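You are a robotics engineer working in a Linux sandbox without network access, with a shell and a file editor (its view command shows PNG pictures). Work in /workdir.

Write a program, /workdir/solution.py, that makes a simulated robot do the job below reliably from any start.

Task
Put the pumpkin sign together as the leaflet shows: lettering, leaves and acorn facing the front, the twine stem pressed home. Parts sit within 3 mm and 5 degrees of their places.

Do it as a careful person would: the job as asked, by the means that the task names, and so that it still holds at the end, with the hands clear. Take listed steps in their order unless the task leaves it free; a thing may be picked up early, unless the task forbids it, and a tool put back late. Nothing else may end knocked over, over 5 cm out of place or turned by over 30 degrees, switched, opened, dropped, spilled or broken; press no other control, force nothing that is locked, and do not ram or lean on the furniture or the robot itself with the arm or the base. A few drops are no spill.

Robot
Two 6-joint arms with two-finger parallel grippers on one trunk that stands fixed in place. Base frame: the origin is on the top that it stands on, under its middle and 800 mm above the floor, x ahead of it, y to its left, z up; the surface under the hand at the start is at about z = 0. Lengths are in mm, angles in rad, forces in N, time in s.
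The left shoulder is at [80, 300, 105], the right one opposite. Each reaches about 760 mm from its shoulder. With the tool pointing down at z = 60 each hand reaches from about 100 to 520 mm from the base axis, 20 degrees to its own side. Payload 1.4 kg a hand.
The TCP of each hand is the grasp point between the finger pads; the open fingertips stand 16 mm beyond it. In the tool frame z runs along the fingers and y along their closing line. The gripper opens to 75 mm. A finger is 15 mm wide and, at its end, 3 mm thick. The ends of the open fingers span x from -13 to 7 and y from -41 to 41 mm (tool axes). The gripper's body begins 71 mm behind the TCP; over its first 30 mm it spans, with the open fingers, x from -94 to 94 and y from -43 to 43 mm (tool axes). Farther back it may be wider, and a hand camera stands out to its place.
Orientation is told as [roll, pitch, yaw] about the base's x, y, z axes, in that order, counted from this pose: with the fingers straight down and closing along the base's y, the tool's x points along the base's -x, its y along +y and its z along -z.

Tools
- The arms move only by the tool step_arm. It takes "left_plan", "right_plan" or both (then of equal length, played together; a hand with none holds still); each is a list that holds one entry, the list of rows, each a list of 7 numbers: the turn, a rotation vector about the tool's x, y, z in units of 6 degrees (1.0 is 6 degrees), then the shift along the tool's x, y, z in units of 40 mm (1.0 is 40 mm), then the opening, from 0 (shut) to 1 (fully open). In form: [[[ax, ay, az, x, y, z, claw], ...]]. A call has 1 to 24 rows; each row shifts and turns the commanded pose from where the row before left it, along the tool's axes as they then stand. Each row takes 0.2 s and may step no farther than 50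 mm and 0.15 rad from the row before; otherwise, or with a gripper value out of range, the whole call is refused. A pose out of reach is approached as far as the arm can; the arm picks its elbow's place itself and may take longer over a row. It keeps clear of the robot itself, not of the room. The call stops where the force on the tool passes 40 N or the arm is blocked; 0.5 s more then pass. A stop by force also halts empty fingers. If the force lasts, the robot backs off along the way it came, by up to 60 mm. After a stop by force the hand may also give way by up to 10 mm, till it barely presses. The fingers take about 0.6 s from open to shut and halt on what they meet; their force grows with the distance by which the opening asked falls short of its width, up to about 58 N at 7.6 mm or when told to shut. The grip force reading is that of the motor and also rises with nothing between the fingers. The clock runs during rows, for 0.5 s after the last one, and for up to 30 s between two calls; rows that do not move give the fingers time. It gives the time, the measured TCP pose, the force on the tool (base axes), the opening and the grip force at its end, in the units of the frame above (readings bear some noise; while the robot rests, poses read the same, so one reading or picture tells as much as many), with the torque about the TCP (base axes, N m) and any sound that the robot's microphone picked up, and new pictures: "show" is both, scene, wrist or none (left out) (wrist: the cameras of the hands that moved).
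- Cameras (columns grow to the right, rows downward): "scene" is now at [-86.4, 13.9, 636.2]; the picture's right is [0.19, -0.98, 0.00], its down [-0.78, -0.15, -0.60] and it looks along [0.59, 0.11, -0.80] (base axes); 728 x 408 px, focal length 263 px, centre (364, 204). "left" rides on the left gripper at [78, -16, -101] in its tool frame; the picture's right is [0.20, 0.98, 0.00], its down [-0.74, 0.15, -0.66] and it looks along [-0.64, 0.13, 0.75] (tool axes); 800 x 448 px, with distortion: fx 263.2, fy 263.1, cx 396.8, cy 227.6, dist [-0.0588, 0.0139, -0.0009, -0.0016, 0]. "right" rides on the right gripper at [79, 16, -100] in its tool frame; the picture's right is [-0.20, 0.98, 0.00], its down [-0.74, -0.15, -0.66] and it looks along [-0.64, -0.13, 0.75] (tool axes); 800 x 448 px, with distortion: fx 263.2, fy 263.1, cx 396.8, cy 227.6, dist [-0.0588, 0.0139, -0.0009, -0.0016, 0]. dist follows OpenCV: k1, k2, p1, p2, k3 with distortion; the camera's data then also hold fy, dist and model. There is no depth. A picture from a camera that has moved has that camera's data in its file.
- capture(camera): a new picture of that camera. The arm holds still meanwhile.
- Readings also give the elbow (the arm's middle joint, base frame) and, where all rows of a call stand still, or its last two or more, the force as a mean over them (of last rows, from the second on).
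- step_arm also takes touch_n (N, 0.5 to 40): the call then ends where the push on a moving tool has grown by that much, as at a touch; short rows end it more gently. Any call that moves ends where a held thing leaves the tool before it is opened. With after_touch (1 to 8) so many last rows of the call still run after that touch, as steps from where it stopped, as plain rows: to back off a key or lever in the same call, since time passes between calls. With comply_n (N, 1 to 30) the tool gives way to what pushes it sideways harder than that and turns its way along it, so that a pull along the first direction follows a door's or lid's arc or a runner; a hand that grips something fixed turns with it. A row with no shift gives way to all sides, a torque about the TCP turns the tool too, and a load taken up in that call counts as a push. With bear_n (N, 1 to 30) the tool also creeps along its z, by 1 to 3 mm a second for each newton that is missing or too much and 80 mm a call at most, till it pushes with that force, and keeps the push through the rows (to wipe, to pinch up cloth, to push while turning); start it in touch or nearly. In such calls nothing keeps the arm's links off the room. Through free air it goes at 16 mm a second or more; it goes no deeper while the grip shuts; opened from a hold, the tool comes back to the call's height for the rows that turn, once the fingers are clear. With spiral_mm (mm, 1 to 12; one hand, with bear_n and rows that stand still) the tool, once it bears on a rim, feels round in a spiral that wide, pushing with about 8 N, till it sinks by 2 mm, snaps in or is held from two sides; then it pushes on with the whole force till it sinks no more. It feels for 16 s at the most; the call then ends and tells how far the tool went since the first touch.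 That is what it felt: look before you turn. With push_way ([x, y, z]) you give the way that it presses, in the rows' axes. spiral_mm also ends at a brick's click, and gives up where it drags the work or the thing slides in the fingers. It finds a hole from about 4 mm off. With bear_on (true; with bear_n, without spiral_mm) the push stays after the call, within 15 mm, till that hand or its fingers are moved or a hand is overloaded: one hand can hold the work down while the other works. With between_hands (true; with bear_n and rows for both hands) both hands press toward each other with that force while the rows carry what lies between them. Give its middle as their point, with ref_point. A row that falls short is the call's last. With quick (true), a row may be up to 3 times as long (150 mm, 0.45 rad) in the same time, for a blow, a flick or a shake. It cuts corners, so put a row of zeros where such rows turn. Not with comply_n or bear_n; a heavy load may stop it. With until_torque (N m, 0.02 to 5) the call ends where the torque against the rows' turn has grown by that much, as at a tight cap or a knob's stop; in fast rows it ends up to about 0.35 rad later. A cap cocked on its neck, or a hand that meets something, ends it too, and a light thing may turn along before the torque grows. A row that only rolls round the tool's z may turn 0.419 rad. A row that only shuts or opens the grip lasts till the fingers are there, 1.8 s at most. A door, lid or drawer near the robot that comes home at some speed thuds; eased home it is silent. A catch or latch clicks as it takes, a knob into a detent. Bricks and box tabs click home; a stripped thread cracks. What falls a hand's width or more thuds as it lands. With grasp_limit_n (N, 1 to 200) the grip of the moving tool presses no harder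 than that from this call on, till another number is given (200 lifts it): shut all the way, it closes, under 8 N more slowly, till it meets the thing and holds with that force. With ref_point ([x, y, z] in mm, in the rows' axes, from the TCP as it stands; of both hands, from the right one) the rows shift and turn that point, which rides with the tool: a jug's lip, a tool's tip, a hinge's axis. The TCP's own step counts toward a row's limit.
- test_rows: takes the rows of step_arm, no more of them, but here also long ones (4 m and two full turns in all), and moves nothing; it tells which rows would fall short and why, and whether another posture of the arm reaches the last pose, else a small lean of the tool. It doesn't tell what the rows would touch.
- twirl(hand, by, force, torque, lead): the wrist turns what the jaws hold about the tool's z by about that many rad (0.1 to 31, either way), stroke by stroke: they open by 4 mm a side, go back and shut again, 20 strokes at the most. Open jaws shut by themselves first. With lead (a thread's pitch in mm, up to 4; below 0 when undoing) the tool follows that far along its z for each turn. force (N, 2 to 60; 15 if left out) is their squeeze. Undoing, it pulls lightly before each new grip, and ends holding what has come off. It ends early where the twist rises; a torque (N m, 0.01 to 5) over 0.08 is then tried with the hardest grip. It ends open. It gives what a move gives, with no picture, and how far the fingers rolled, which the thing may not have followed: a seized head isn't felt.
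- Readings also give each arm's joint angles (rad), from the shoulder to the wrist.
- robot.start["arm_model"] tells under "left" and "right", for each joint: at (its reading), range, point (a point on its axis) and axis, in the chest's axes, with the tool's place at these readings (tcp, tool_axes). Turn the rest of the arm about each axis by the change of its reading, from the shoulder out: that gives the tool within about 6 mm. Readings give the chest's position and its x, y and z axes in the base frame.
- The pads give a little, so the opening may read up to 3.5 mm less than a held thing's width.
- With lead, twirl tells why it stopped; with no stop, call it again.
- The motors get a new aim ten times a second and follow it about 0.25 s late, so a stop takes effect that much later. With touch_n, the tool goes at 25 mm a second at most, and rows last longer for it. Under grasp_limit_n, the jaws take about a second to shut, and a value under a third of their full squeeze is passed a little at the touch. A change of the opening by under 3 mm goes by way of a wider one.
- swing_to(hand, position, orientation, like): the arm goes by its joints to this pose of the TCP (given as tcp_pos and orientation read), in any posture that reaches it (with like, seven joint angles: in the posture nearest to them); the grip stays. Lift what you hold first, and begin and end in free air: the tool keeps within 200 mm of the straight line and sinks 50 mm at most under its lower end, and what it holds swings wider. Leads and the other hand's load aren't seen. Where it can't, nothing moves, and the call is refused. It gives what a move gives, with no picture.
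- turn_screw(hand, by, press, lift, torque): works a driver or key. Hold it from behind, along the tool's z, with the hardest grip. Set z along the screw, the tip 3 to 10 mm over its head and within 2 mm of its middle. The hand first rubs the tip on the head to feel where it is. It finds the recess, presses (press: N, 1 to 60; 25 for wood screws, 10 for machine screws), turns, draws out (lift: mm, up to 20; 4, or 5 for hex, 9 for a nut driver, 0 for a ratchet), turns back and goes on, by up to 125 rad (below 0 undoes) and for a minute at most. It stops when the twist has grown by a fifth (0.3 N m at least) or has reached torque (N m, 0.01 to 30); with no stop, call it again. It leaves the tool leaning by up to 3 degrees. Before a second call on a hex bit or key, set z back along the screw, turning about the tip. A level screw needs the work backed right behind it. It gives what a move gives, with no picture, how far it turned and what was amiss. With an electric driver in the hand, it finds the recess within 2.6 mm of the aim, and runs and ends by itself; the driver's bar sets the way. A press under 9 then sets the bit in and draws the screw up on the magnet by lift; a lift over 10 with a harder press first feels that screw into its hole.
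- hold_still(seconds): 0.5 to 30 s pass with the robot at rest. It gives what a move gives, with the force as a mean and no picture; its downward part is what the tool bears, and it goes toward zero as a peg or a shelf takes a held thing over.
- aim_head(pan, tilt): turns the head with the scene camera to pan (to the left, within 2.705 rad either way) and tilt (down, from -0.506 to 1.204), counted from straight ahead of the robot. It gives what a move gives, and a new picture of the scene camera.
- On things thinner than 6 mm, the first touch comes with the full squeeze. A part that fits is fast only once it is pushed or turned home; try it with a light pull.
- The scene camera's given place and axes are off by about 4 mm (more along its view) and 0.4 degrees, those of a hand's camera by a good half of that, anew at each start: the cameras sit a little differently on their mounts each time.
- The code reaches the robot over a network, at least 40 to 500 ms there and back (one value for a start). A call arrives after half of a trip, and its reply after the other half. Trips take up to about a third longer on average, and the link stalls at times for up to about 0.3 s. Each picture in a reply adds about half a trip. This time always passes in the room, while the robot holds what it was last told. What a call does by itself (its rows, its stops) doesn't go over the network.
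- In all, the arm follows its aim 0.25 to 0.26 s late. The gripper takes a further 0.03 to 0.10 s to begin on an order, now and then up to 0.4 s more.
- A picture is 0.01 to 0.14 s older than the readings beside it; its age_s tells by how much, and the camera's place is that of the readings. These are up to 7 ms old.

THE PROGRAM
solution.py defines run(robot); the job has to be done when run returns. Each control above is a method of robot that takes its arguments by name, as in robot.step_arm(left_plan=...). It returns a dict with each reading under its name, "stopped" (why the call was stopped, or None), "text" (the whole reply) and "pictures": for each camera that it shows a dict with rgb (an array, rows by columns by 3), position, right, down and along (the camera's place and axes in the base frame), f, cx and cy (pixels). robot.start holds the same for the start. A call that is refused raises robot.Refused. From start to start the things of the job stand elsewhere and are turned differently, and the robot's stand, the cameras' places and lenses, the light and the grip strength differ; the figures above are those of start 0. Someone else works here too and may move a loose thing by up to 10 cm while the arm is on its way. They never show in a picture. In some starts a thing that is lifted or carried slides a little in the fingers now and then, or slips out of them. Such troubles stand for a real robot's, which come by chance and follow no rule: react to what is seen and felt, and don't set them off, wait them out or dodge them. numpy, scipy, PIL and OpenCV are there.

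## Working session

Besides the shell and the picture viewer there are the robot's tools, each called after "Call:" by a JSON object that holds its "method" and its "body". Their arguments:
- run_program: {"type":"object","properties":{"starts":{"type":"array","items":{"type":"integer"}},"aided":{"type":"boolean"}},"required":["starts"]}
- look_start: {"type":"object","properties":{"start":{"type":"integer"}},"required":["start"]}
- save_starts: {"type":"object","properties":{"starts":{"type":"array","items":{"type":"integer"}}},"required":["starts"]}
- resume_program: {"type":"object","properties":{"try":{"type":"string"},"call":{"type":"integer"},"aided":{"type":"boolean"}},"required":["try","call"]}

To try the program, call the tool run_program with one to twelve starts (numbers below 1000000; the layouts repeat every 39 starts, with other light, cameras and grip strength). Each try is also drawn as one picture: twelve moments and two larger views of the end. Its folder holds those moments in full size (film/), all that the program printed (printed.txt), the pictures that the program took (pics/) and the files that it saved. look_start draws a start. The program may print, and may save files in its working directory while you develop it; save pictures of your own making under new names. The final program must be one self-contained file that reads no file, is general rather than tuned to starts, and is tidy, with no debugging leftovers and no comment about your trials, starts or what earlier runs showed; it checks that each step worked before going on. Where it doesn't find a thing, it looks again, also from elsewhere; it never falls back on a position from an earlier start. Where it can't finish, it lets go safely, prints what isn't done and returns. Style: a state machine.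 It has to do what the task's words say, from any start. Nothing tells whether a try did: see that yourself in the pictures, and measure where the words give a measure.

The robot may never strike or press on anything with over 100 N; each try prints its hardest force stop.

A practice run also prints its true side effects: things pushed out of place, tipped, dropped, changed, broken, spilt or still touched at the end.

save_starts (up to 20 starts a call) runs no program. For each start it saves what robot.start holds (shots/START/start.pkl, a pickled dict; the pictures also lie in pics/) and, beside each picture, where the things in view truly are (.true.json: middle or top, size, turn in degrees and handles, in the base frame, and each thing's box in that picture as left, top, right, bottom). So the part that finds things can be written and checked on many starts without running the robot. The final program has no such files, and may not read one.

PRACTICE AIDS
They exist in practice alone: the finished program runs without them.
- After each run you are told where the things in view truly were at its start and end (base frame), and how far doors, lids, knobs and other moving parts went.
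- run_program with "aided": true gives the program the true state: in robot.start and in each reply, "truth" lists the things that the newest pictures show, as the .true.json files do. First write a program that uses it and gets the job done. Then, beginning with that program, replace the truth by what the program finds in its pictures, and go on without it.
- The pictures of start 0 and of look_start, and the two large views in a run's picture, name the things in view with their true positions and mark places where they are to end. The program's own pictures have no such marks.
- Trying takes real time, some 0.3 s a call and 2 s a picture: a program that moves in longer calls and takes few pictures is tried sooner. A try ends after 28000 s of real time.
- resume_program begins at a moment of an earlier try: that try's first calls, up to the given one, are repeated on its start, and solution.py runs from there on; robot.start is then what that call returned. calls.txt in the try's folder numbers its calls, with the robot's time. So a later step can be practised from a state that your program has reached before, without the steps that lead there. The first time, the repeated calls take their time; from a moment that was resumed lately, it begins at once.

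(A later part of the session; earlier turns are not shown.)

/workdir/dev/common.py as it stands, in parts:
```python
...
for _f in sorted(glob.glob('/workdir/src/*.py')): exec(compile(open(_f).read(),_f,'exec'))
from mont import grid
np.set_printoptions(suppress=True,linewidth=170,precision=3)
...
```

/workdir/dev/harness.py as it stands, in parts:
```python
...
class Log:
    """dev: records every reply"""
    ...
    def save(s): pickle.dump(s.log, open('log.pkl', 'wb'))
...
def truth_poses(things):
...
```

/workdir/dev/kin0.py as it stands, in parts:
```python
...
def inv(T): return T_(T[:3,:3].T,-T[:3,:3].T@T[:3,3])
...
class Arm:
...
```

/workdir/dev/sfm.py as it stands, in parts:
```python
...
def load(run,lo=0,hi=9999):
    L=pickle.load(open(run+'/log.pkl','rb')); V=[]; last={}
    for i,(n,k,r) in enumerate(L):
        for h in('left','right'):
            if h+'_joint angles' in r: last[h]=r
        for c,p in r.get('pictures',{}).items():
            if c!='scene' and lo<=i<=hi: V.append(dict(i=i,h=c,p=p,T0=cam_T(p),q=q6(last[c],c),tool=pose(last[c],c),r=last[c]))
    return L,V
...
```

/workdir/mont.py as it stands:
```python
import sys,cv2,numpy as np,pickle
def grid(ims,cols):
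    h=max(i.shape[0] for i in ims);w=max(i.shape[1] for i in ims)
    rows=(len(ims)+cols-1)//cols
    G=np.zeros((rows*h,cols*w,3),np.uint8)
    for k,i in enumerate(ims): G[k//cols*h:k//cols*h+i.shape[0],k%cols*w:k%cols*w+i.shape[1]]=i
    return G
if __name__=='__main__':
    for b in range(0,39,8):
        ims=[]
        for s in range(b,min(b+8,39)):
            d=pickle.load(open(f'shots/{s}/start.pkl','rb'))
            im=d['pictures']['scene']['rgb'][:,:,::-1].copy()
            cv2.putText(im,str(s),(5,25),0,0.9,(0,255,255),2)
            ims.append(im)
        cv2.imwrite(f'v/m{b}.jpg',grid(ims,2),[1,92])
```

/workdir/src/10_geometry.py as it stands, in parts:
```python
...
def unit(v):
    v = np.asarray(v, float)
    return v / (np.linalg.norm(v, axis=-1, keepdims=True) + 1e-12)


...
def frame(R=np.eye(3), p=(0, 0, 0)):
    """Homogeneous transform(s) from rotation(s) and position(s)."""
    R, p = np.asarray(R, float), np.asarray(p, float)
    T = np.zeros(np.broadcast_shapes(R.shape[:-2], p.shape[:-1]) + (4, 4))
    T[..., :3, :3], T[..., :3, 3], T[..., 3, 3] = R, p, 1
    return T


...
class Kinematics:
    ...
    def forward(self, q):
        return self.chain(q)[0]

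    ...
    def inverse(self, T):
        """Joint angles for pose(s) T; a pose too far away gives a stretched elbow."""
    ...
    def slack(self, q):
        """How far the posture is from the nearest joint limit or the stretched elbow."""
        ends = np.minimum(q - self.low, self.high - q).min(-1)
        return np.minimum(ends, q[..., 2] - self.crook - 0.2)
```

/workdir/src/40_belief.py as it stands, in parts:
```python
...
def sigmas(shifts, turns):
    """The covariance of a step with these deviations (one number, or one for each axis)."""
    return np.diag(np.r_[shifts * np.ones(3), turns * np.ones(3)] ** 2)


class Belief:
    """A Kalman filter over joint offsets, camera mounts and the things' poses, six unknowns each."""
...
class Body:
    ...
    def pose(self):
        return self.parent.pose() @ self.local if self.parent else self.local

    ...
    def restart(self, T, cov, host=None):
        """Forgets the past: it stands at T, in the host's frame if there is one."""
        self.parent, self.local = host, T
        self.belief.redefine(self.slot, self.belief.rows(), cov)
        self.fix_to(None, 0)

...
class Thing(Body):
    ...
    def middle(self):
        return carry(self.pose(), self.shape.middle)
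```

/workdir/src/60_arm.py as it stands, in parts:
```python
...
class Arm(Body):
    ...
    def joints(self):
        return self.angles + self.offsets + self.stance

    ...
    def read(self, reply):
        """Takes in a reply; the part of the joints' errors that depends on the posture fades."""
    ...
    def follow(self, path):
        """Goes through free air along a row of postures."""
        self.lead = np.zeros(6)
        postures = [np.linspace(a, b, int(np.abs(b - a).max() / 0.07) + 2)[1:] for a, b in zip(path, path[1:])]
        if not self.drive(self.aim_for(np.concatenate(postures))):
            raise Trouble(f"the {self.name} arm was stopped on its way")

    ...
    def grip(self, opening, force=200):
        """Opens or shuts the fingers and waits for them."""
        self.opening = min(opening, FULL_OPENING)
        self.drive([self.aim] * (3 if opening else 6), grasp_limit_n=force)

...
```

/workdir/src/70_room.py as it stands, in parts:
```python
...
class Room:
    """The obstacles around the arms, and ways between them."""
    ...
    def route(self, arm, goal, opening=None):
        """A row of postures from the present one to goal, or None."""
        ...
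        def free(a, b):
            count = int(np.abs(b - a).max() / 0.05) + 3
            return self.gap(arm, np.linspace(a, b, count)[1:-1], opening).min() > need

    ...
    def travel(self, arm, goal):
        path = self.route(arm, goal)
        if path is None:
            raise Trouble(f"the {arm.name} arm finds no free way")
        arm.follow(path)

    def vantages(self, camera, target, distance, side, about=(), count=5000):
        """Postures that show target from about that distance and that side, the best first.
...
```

```bash
cd /workdir; wc -l src/* dev/harness.py; cat > src/50_vision.py <<'E'


# ---------------------------------------------------------------- seeing

CONTRAST = np.array([[0.577, 0.577, 0.577], [1.4, -1.4, 0], [0.8, 0.8, -1.6]], np.float32)


class Camera(Body):
    """A camera on an arm, or on the head."""

    def __init__(self, belief, name, picture, arm=None):
        axes = Rotation.from_matrix(np.c_[picture["right"], picture["down"], picture["along"]])
        T = frame(axes.as_matrix(), picture["position"])
        if arm:
            super().__init__(belief, arm, inv(arm.reading) @ T, sigmas(2.2, 0.003))
        else:
            super().__init__(belief, None, T, sigmas(4, 0.007))
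        self.name, self.wood = name, None
        self.focal = np.array([picture["f"], picture.get("fy", picture["f"])])
        self.centre = np.array([picture["cx"], picture["cy"]])
        self.size = np.array(picture["rgb"].shape[1::-1])
        self.distortion = picture.get("dist", (0, 0, 0, 0, 0))

    def project(self, points):
        """Pixels of points in the camera's frame."""
        k1, k2, p1, p2, k3 = self.distortion
        depth = np.maximum(points[..., 2], 1)
        x, y = np.clip(points[..., 0] / depth, -4, 4), np.clip(points[..., 1] / depth, -4, 4)
        r = x * x + y * y
        scale = 1 + r * (k1 + r * (k2 + r * k3)) + 2 * p1 * y + 2 * p2 * x
        return np.stack([x * scale + p2 * r, y * scale + p1 * r], -1) * self.focal + self.centre

    def shows(self, points, border=6):
        pixels = self.project(points)
        return (points[..., 2] > 25) & np.all((pixels > border) & (pixels < self.size - border), -1)
E
cat > dev/collect.py <<'E'
SURVEY=np.array([[-0.3,-0.65,1.45,1.42,0,0],[-0.35,-0.55,1.5,1.3,0.0,1.2]])
class Rig:
    def __init__(s,robot):
        s.robot=robot; s.belief=b=Belief(); s.random=np.random.default_rng(0)
        s.arms=[Arm(robot,b,n) for n in('left','right')]
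        s.things={n:Thing(b,n,sh) for n,sh in {'leaflet':LEAFLET,'tray':TRAY,'rest':REST,'foot':FOOT,'board':BOARD,'stem':STEM,'acorn spray':ACORN_SPRAY,'leaf spray':LEAF_SPRAY}.items()}
        s.room=Room(s.arms,s.things,s.random)
        s.cams={a.name:Camera(b,a.name,robot.start['pictures'][a.name],a) for a in s.arms}
    def lift(s,arm):
        T=arm.pose(); q=arm.joints(); out=unit((T[:3,3]-arm.kinematics.base)*(1,1,0))
        path=[q]
        for h in np.linspace(0,1,6)[1:]:
            for tilt in np.arange(0,1.2,.05):
                n=arm.kinematics.inverse(frame(rot(np.cross(out,Z)*tilt)@T[:3,:3],T[:3,3]+190*h*Z-30*h*h*out))
                if arm.kinematics.slack(n)>.1: path.append(n); break
        return path
def run(robot):
    robot=Log(robot); R=Rig(robot); shots=[]; truth={}
    def note(r):
        tr=r.get('truth') or []
        for t in (tr['things'] if isinstance(tr,dict) else tr): truth[t['name']]=t
    def snap(name,tag):
        r=robot.hold_still(seconds=.5)
        for a in R.arms: a.read(r)
        c=robot.capture(camera=name); note(c); shots.append((tag,name,r,c['pictures'][name]))
    try:
        note(robot.start); r=robot.aim_head(pan=0,tilt=0.97); note(r)
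        for a in R.arms:
            a.follow(R.lift(a)+[SURVEY[0]*(a.side,1,1,1,a.side,a.side)]); snap(a.name,'open'); a.grip(0)
        snap('scene','survey')
        for a in R.arms:
            snap(a.name,'survey')
        for n,T in truth_poses(truth.values()).items(): R.things[n].restart(T,sigmas(1,.01)); R.things[n].known=True
        L,Rr=R.arms
        for a,n,d,side in((Rr,'tray',280,(-.4,0,1)),(Rr,'acorn spray',170,(-.2,0,1)),(Rr,'acorn spray',150,(-.6,-.6,1)),(Rr,'stem',170,(-.3,0,1)),(Rr,'leaf spray',170,(-1,-.3,1)),(Rr,'foot',230,(-.3,0,1)),(L,'board',250,(-1,0,.7))):
            t=R.things[n]
            if not t.known: print('unknown',n); continue
            V=R.room.vantages(R.cams[a.name],t.middle(),d,np.array(side),(t,R.things['tray']))
            p=next((p for p in (R.room.route(a,q) for q in V[:4]) if p),None)
            if p is None: print('no view',n,len(V)); continue
            a.follow(p); snap(a.name,n)
            if n=='foot': R.room.travel(a,SURVEY[0]*(a.side,1,1,1,a.side,a.side))
    except Trouble as e: print('TROUBLE',e)
    finally: pickle.dump((robot.start,shots,truth),open('shots.pkl','wb'))
E
cat > dev/simlift.py <<'E'
exec(open('/workdir/dev/common.py').read()); exec(open('dev/harness.py').read()); exec(open('dev/collect.py').read())
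class Fake: pass
for k in range(39):
    f=Fake(); f.start=pickle.load(open(f'shots/{k}/start.pkl','rb')); R=Rig(f)
    th=[t for p in glob.glob(f'shots/{k}/pics/*.true.json') for t in json.load(open(p))['things']]
    for n,T in truth_poses(th).items(): R.things[n].restart(T,sigmas(1,.01)); R.things[n].known=True
    R.things['rest'].known=False
    o=[]
    for a in R.arms:
        P=R.lift(a)+[SURVEY[0]*(a.side,1,1,1,a.side,a.side)]
        g=[R.room.gap(a,np.linspace(p,q,8)).min() for p,q in zip(P,P[1:])]
        o.append(f'{a.pose()[:3,3].round()} {R.room.gap(a,P[0]):.0f} {np.round(g).astype(int)}')
    print(k,R.things['leaflet'].known*1,*o)
a=R.arms[1]; T=a.kinematics.forward(SURVEY[0]*(a.side,1,1,1,a.side,a.side)); print(T,T@R.cams['right'].local)
E
python3 dev/simlift.py
```

```text
    6 src/00_head.py
  178 src/10_geometry.py
   84 src/20_mesh.py
  106 src/30_shapes.py
  101 src/40_belief.py
  135 src/60_arm.py
  124 src/70_room.py
   25 dev/harness.py
  759 total
0 1 [305. 296. 129.] 34 [34 38 51 59 68 67] [ 397. -296.  124.] 7 [ 7 34 60 84 89 67]
1 0 [399. 295. 121.] 32 [32 42 61 84 85 67] [ 397. -295.  115.] 48 [48 77 80 80 86 67]
2 0 [398. 297. 113.] -4 [-4  1 23 56 86 67] [ 398. -296.  119.] 77 [77 79 79 83 83 67]
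3 0 [387. 218. 131.] 21 [20 21 34 68 97 67] [ 397. -295.  120.] 76 [76 79 79 84 88 67]
4 0 [295. 374. 119.] 5 [ 5 37 55 57 65 66] [ 397. -296.  119.] 64 [64 79 79 83 83 67]
5 0 [397. 299. 113.] 29 [29 30 35 60 84 67] [ 398. -295.  119.] 77 [77 79 79 83 83 67]
6 1 [395. 295. 132.] 72 [72 81 81 85 85 67] [ 395. -295.  127.] -6 [-6 21 52 82 86 67]
7 1 [398. 296. 122.] 78 [78 80 80 84 84 67] [ 397. -295.  128.] 40 [40 78 82 82 87 67]
8 0 [393. 302. 111.] 23 [22 22 26 48 81 67] [ 397. -295.  119.] 76 [76 78 78 83 88 67]
9 0 [399. 296. 121.] 79 [79 81 81 85 85 67] [ 161. -542.  140.] 88 [ 88 108 124 124 122  65]
10 1 [398. 296. 114.] 34 [34 34 41 58 86 67] [ 398. -295.  119.] 77 [77 79 79 83 83 67]
11 0 [398. 297. 125.] 41 [40 40 50 73 88 67] [ 397. -296.  119.] 33 [33 70 81 84 84 67]
12 0 [395. 298. 109.] 12 [11 11 12 41 78 67] [ 397. -296.  119.] 77 [77 79 79 84 88 67]
13 1 [387. 220. 125.] 35 [35 46 64 91 98 67] [ 398. -295.  119.] 4 [ 4 26 56 85 85 67]
14 0 [396. 296. 113.] 62 [62 68 77 81 85 67] [ 398. -295.  119.] 33 [33 71 79 83 83 67]
15 0 [398. 301. 121.] 39 [39 44 55 74 84 67] [ 393. -295.  117.] 76 [76 79 79 82 82 67]
16 1 [397. 295. 114.] 67 [67 76 80 80 85 67] [ 397. -295.  120.] 34 [34 61 78 83 88 67]
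17 0 [395. 295. 114.] 79 [77 77 79 79 84 67] [ 189. -629.  118.] 102 [102 124 125 126 127  67]
18 0 [397. 302. 112.] 2 [ 0  0  5 42 80 67] [ 397. -296.  119.] 77 [77 79 79 82 82 67]
19 1 [388. 221. 122.] -17 [-17   9  34  69  94  67] [ 396. -296.  119.] 76 [76 78 78 83 87 67]
20 1 [392. 295. 114.] 12 [12 34 63 82 82 67] [ 397. -295.  119.] 77 [77 79 79 82 82 67]
21 1 [398. 295. 111.] 37 [37 60 78 82 86 67] [ 398. -295.  119.] 77 [77 79 79 83 83 67]
22 1 [398. 295. 112.] 48 [48 61 70 82 86 67] [ 399. -296.  119.] 77 [77 79 79 83 83 67]
23 1 [399. 295. 129.] 77 [77 80 80 84 84 67] [ 397. -296.  124.] -13 [-13  14  39  77  89  67]
24 1 [398. 296. 128.] 75 [75 79 83 83 88 67] [ 392. -295.  123.] 2 [ 2 29 59 80 86 67]
25 0 [398. 296. 124.] 77 [77 79 79 84 89 67] [ 189. -629.  116.] 100 [100 123 126 126 127  67]
26 0 [398. 298. 116.] 13 [12 13 24 54 83 67] [ 399. -296.  119.] 78 [78 80 80 84 84 66]
27 1 [392. 296. 119.] 31 [31 53 62 80 86 67] [ 394. -295.  124.] 73 [73 77 80 80 86 67]
28 0 [398. 296. 126.] 77 [77 79 79 84 90 67] [ 160. -542.  124.] 82 [ 82 106 124 124 122  64]
29 1 [397. 299. 112.] 32 [32 32 40 56 85 67] [ 396. -295.  119.] 76 [76 78 78 83 87 67]
30 1 [397. 301. 111.] 20 [20 22 28 54 85 67] [ 398. -295.  120.] 77 [77 79 79 83 83 67]
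31 0 [400. 299. 114.] 14 [13 14 18 46 83 67] [ 396. -295.  119.] 76 [76 78 78 83 88 67]
32 0 [399. 299. 121.] 42 [42 46 50 69 84 67] [ 397. -296.  114.] 74 [74 78 81 81 85 67]
33 0 [398. 295. 112.] 70 [70 79 82 82 86 67] [ 394. -295.  121.] 51 [51 78 81 81 85 67]
34 1 [397. 295. 112.] 5 [ 5 11 31 59 85 67] [ 397. -295.  119.] 19 [19 46 71 84 88 67]
35 0 [396. 299. 116.] -0 [-2 -2  9 46 83 67] [ 395. -295.  125.] 74 [74 78 81 81 87 66]
36 1 [393. 295. 113.] 40 [40 62 78 78 83 67] [ 397. -295.  119.] 76 [76 78 78 83 88 67]
37 1 [398. 296. 120.] 47 [47 74 81 85 85 67] [ 397. -295.  119.] 76 [76 79 79 84 88 67]
38 1 [397. 295. 118.] 19 [19 41 61 83 84 67] [ 395. -295.  125.] 74 [74 78 81 81 87 67]
[[  -0.578   -0.296    0.761  211.839]
 [  -0.179    0.955    0.235 -253.104]
 [  -0.797    0.      -0.605  348.538]
 [   0.       0.       0.       1.   ]] [[  -0.173   -0.028    0.985   84.709]
 [   0.971   -0.17     0.166 -275.78 ]
 [   0.163    0.985    0.056  346.822]
 [   0.       0.       0.       1.   ]]
```

```bash
cd /workdir; python3 - <<'E'
s=open('dev/collect.py').read()
s=s.replace("SURVEY=np.array([[-0.3,-0.65,1.45,1.42,0,0],[-0.35,-0.55,1.5,1.3,0.0,1.2]])","SURVEY=np.array([[0.6,-0.55,1.45,1.3,0,0]])")
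s=s.replace("""        for a in R.arms:
            snap(a.name,'survey')
""","")
s=s.replace("(Rr,'tray',280,(-.4,0,1))","(Rr,'tray',380,(-.4,0,1))")
open('dev/collect.py','w').write(s)
E
cat src/*.py dev/harness.py dev/collect.py > solution.py
```

```text
(no output)
```

Call:
{"method": "run_program", "body": {"starts": [4,19], "aided": true}}

```text
start 4: the program crashed; ended at 30 s after 20 calls; force stops 0; side effects: none; picture: runs/010_start4/film.png
truly, at the start (base frame, mm): slotted sign foot middle [378.0, 12.0, 16.0], turned 66.0 degrees; pumpkin-shaped sign board middle [374.0, 244.0, 87.0], turned -97.0 degrees; acorn spray middle [154.0, -121.0, 16.0], turned -72.0 degrees; leaf spray middle [295.0, -261.0, 51.0], turned -80.0 degrees; twine stem middle [394.0, -188.0, 39.0], turned 10.0 degrees; sign trimmings board middle [354.0, -251.0, 13.0], turned -80.0 degrees; mini pumpkin middle [267.0, 480.0, 36.0], turned 118.0 degrees; fabric maple leaf middle [402.0, -402.0, 0.0], its own corners [[419.0, -442.0, 0.0], [423.0, -364.0, 0.0], [379.0, -358.0, 0.0], [374.0, -443.0, 0.0]], 100% lying open; mini pumpkin middle [330.0, 495.0, 36.0], turned -5.0 degrees; sign rest middle [374.0, 244.0, 14.0], turned -97.0 degrees; wooden crate middle [300.0, 560.0, 55.0], turned 0.0 degrees; tall foam gourd middle [320.0, 567.0, 75.0], turned -76.0 degrees; fabric maple leaf middle [517.0, -435.0, 0.0], its own corners [[538.0, -474.0, 0.0], [535.0, -395.0, 0.0], [490.0, -394.0, 0.0], [493.0, -479.0, 0.0]], 100% lying open; fabric maple leaf middle [265.0, -413.0, 0.0], its own corners [[306.0, -399.0, 0.0], [228.0, -389.0, 0.0], [219.0, -433.0, 0.0], [304.0, -444.0, 0.0]], 100% lying open; mini pumpkin middle [477.0, 480.0, 36.0],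 turned -47.0 degrees; fabric maple leaf middle [332.0, -501.0, 0.0], its own corners [[334.0, -545.0, 0.0], [366.0, -472.0, 0.0], [326.0, -451.0, 0.0], [292.0, -530.0, 0.0]], 100% lying open
truly, at the end (base frame, mm): slotted sign foot middle [378.0, 12.0, 16.0], turned 66.0 degrees; pumpkin-shaped sign board middle [374.0, 244.0, 87.0], turned -97.0 degrees; acorn spray middle [154.0, -121.0, 16.0], turned -72.0 degrees; leaf spray middle [295.0, -261.0, 51.0], turned -80.0 degrees; twine stem middle [394.0, -188.0, 39.0], turned 10.0 degrees; middle bench drawer middle [157.0, 10.0, -131.0], slid to 0.0 (shut 0.0, open 360.0); sign trimmings board middle [354.0, -251.0, 13.0], turned -80.0 degrees; mini pumpkin middle [267.0, 480.0, 36.0], turned 118.0 degrees; tall foam gourd middle [320.0, 567.0, 75.0], turned -76.0 degrees; mini pumpkin middle [330.0, 495.0, 36.0], turned -5.0 degrees; wooden crate middle [300.0, 560.0, 55.0], turned 0.0 degrees; sign rest middle [374.0, 244.0, 14.0], turned -97.0 degrees; fabric maple leaf middle [402.0, -402.0, 0.0], its own corners [[419.0, -442.0, 0.0], [423.0, -364.0, 0.0], [379.0, -358.0, 0.0], [374.0, -443.0, 0.0]], 100% lying open; mini pumpkin middle [477.0, 480.0, 36.0], turned -47.0 degrees; sign leaflet middle [586.0, 50.0, 133.0], turned -92.0 degrees; wooden crate middle [510.0, 560.0, 55.0], turned 0.0 degrees
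truly, parts that move: middle bench drawer slides from 0 (shut) to 360 (open) mm: 0 at the start, 0 to 0 on the way, 0 at the end
Traceback (most recent call last):
  File "solution.py", line 831, in run
    p=next((p for p in (R.room.route(a,q) for q in V[:4]) if p),None)
  File "solution.py", line 831, in <genexpr>
    p=next((p for p in (R.room.route(a,q) for q in V[:4]) if p),None)
                       ^^^^^^^^^^^^^^^^^^^^^^^^^^^^^^^^^^
  File "solution.py", line 831, in <genexpr>
    p=next((p for p in (R.room.route(a,q) for q in V[:4]) if p),None)
                        ~~~~~~~~~~~~^^^^^
  File "solution.py", line 737, in route
    outward += [via] * ends[0]
               ~~~~~~^~~~~~~~~
TypeError: can't multiply sequence by non-int of type 'numpy.bool'

start 19: the program crashed; ended at 44 s after 20 calls; force stops 0; side effects: none; picture: runs/010_start19/film.png
truly, at the start (base frame, mm): slotted sign foot middle [212.0, 188.0, 16.0], turned 124.0 degrees; pumpkin-shaped sign board middle [286.0, 437.0, 87.0], turned -92.0 degrees; acorn spray middle [113.0, -41.0, 16.0], turned -55.0 degrees; leaf spray middle [230.0, -55.0, 51.0], turned -90.0 degrees; twine stem middle [340.0, 0.0, 39.0], turned 0.0 degrees; fabric maple leaf middle [352.0, -252.0, 0.0], its own corners [[369.0, -292.0, 0.0], [373.0, -214.0, 0.0], [329.0, -208.0, 0.0], [324.0, -293.0, 0.0]], 100% lying open; fabric maple leaf middle [467.0, -285.0, 0.0], its own corners [[488.0, -324.0, 0.0], [485.0, -245.0, 0.0], [440.0, -244.0, 0.0], [443.0, -329.0, 0.0]], 100% lying open; sign leaflet middle [504.0, 138.0, 133.0], turned -90.0 degrees; fabric maple leaf middle [397.0, -387.0, 0.0], its own corners [[402.0, -431.0, 0.0], [429.0, -357.0, 0.0], [388.0, -338.0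, 0.0], [358.0, -418.0, 0.0]], 100% lying open; fabric maple leaf middle [282.0, -351.0, 0.0], its own corners [[284.0, -395.0, 0.0], [316.0, -322.0, 0.0], [276.0, -301.0, 0.0], [242.0, -380.0, 0.0]], 100% lying open; fabric maple leaf middle [515.0, -419.0, 0.0], its own corners [[482.0, -390.0, 0.0], [512.0, -463.0, 0.0], [555.0, -448.0, 0.0], [522.0, -369.0, 0.0]], 100% lying open; large pine cone middle [575.0, -234.0, 31.0], turned 0.0 degrees; fabric maple leaf middle [215.0, -263.0, 0.0], its own corners [[256.0, -249.0, 0.0], [178.0, -239.0, 0.0], [169.0, -283.0, 0.0], [254.0, -294.0, 0.0]], 100% lying open; large pine cone middle [620.0, -306.0, 33.0], turned 70.0 degrees; large pine cone middle [605.0, -400.0, 35.0], turned 140.0 degrees; sign rest middle [286.0, 437.0, 14.0], turned -92.0 degrees
truly, at the end (base frame, mm): slotted sign foot middle [212.0, 188.0, 16.0], turned 124.0 degrees; pumpkin-shaped sign board middle [286.0, 437.0, 87.0], turned -92.0 degrees; acorn spray middle [113.0, -41.0, 16.0], turned -55.0 degrees; leaf spray middle [230.0, -55.0, 51.0], turned -90.0 degrees; twine stem middle [340.0, 0.0, 39.0], turned 0.0 degrees; sign trimmings board middle [290.0, -55.0, 13.0], turned -90.0 degrees; middle bench drawer middle [107.0, 160.0, -131.0], slid to 0.0 (shut 0.0, open 360.0); fabric maple leaf middle [215.0, -263.0, 0.0], its own corners [[256.0, -249.0, 0.0], [178.0, -239.0, 0.0], [169.0, -283.0, 0.0], [254.0, -294.0, 0.0]], 100% lying open; sign rest middle [286.0, 437.0, 14.0], turned -92.0 degrees; mini pumpkin middle [280.0, 645.0, 36.0], turned -5.0 degrees; sign leaflet middle [504.0, 138.0, 133.0], turned -90.0 degrees; tall foam gourd middle [270.0, 717.0, 75.0], turned -76.0 degrees; wooden crate middle [250.0, 710.0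, 55.0], turned 0.0 degrees
truly, parts that move: middle bench drawer slides from 0 (shut) to 360 (open) mm: 0 at the start, 0 to 0 on the way, 0 at the end
Traceback (most recent call last):
  File "solution.py", line 831, in run
    p=next((p for p in (R.room.route(a,q) for q in V[:4]) if p),None)
  File "solution.py", line 831, in <genexpr>
    p=next((p for p in (R.room.route(a,q) for q in V[:4]) if p),None)
                       ^^^^^^^^^^^^^^^^^^^^^^^^^^^^^^^^^^
  File "solution.py", line 831, in <genexpr>
    p=next((p for p in (R.room.route(a,q) for q in V[:4]) if p),None)
                        ~~~~~~~~~~~~^^^^^
  File "solution.py", line 737, in route
    outward += [via] * ends[0]
               ~~~~~~^~~~~~~~~
TypeError: can't multiply sequence by non-int of type 'numpy.bool'
```

```bash
cd /workdir; sed -i 's/return self.gap(arm, np.linspace(a, b, count)\[1:-1\], opening).min() > need/return bool(self.gap(arm, np.linspace(a, b, count)[1:-1], opening).min() > need)/' src/70_room.py; cat src/*.py dev/harness.py dev/collect.py > solution.py; cat > dev/shotsheet.py <<'E'
exec(open('/workdir/dev/common.py').read())
ims=[]
for d in sys.argv[2:]:
    st,shots,truth=pickle.load(open(d+'/shots.pkl','rb'))
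    for tag,name,r,p in shots:
        if tag=='open': continue
        im=p['rgb'] if name=='scene' else p['rgb'][::-1,::-1]
        im=cv2.resize(im,None,fx=float(sys.argv[1]),fy=float(sys.argv[1]),interpolation=cv2.INTER_AREA); cv2.putText(im,d[-7:]+' '+tag,(3,14),0,.5,(255,255,0)); ims.append(im)
save(grid_(ims,int(2.2/float(sys.argv[1]))))
E
sed -i 's/^from mont import grid/from mont import grid as grid_/' dev/common.py; python3 dev/shotsheet.py .55 runs/010_start4 runs/010_start19
```

```text
(no output)
```

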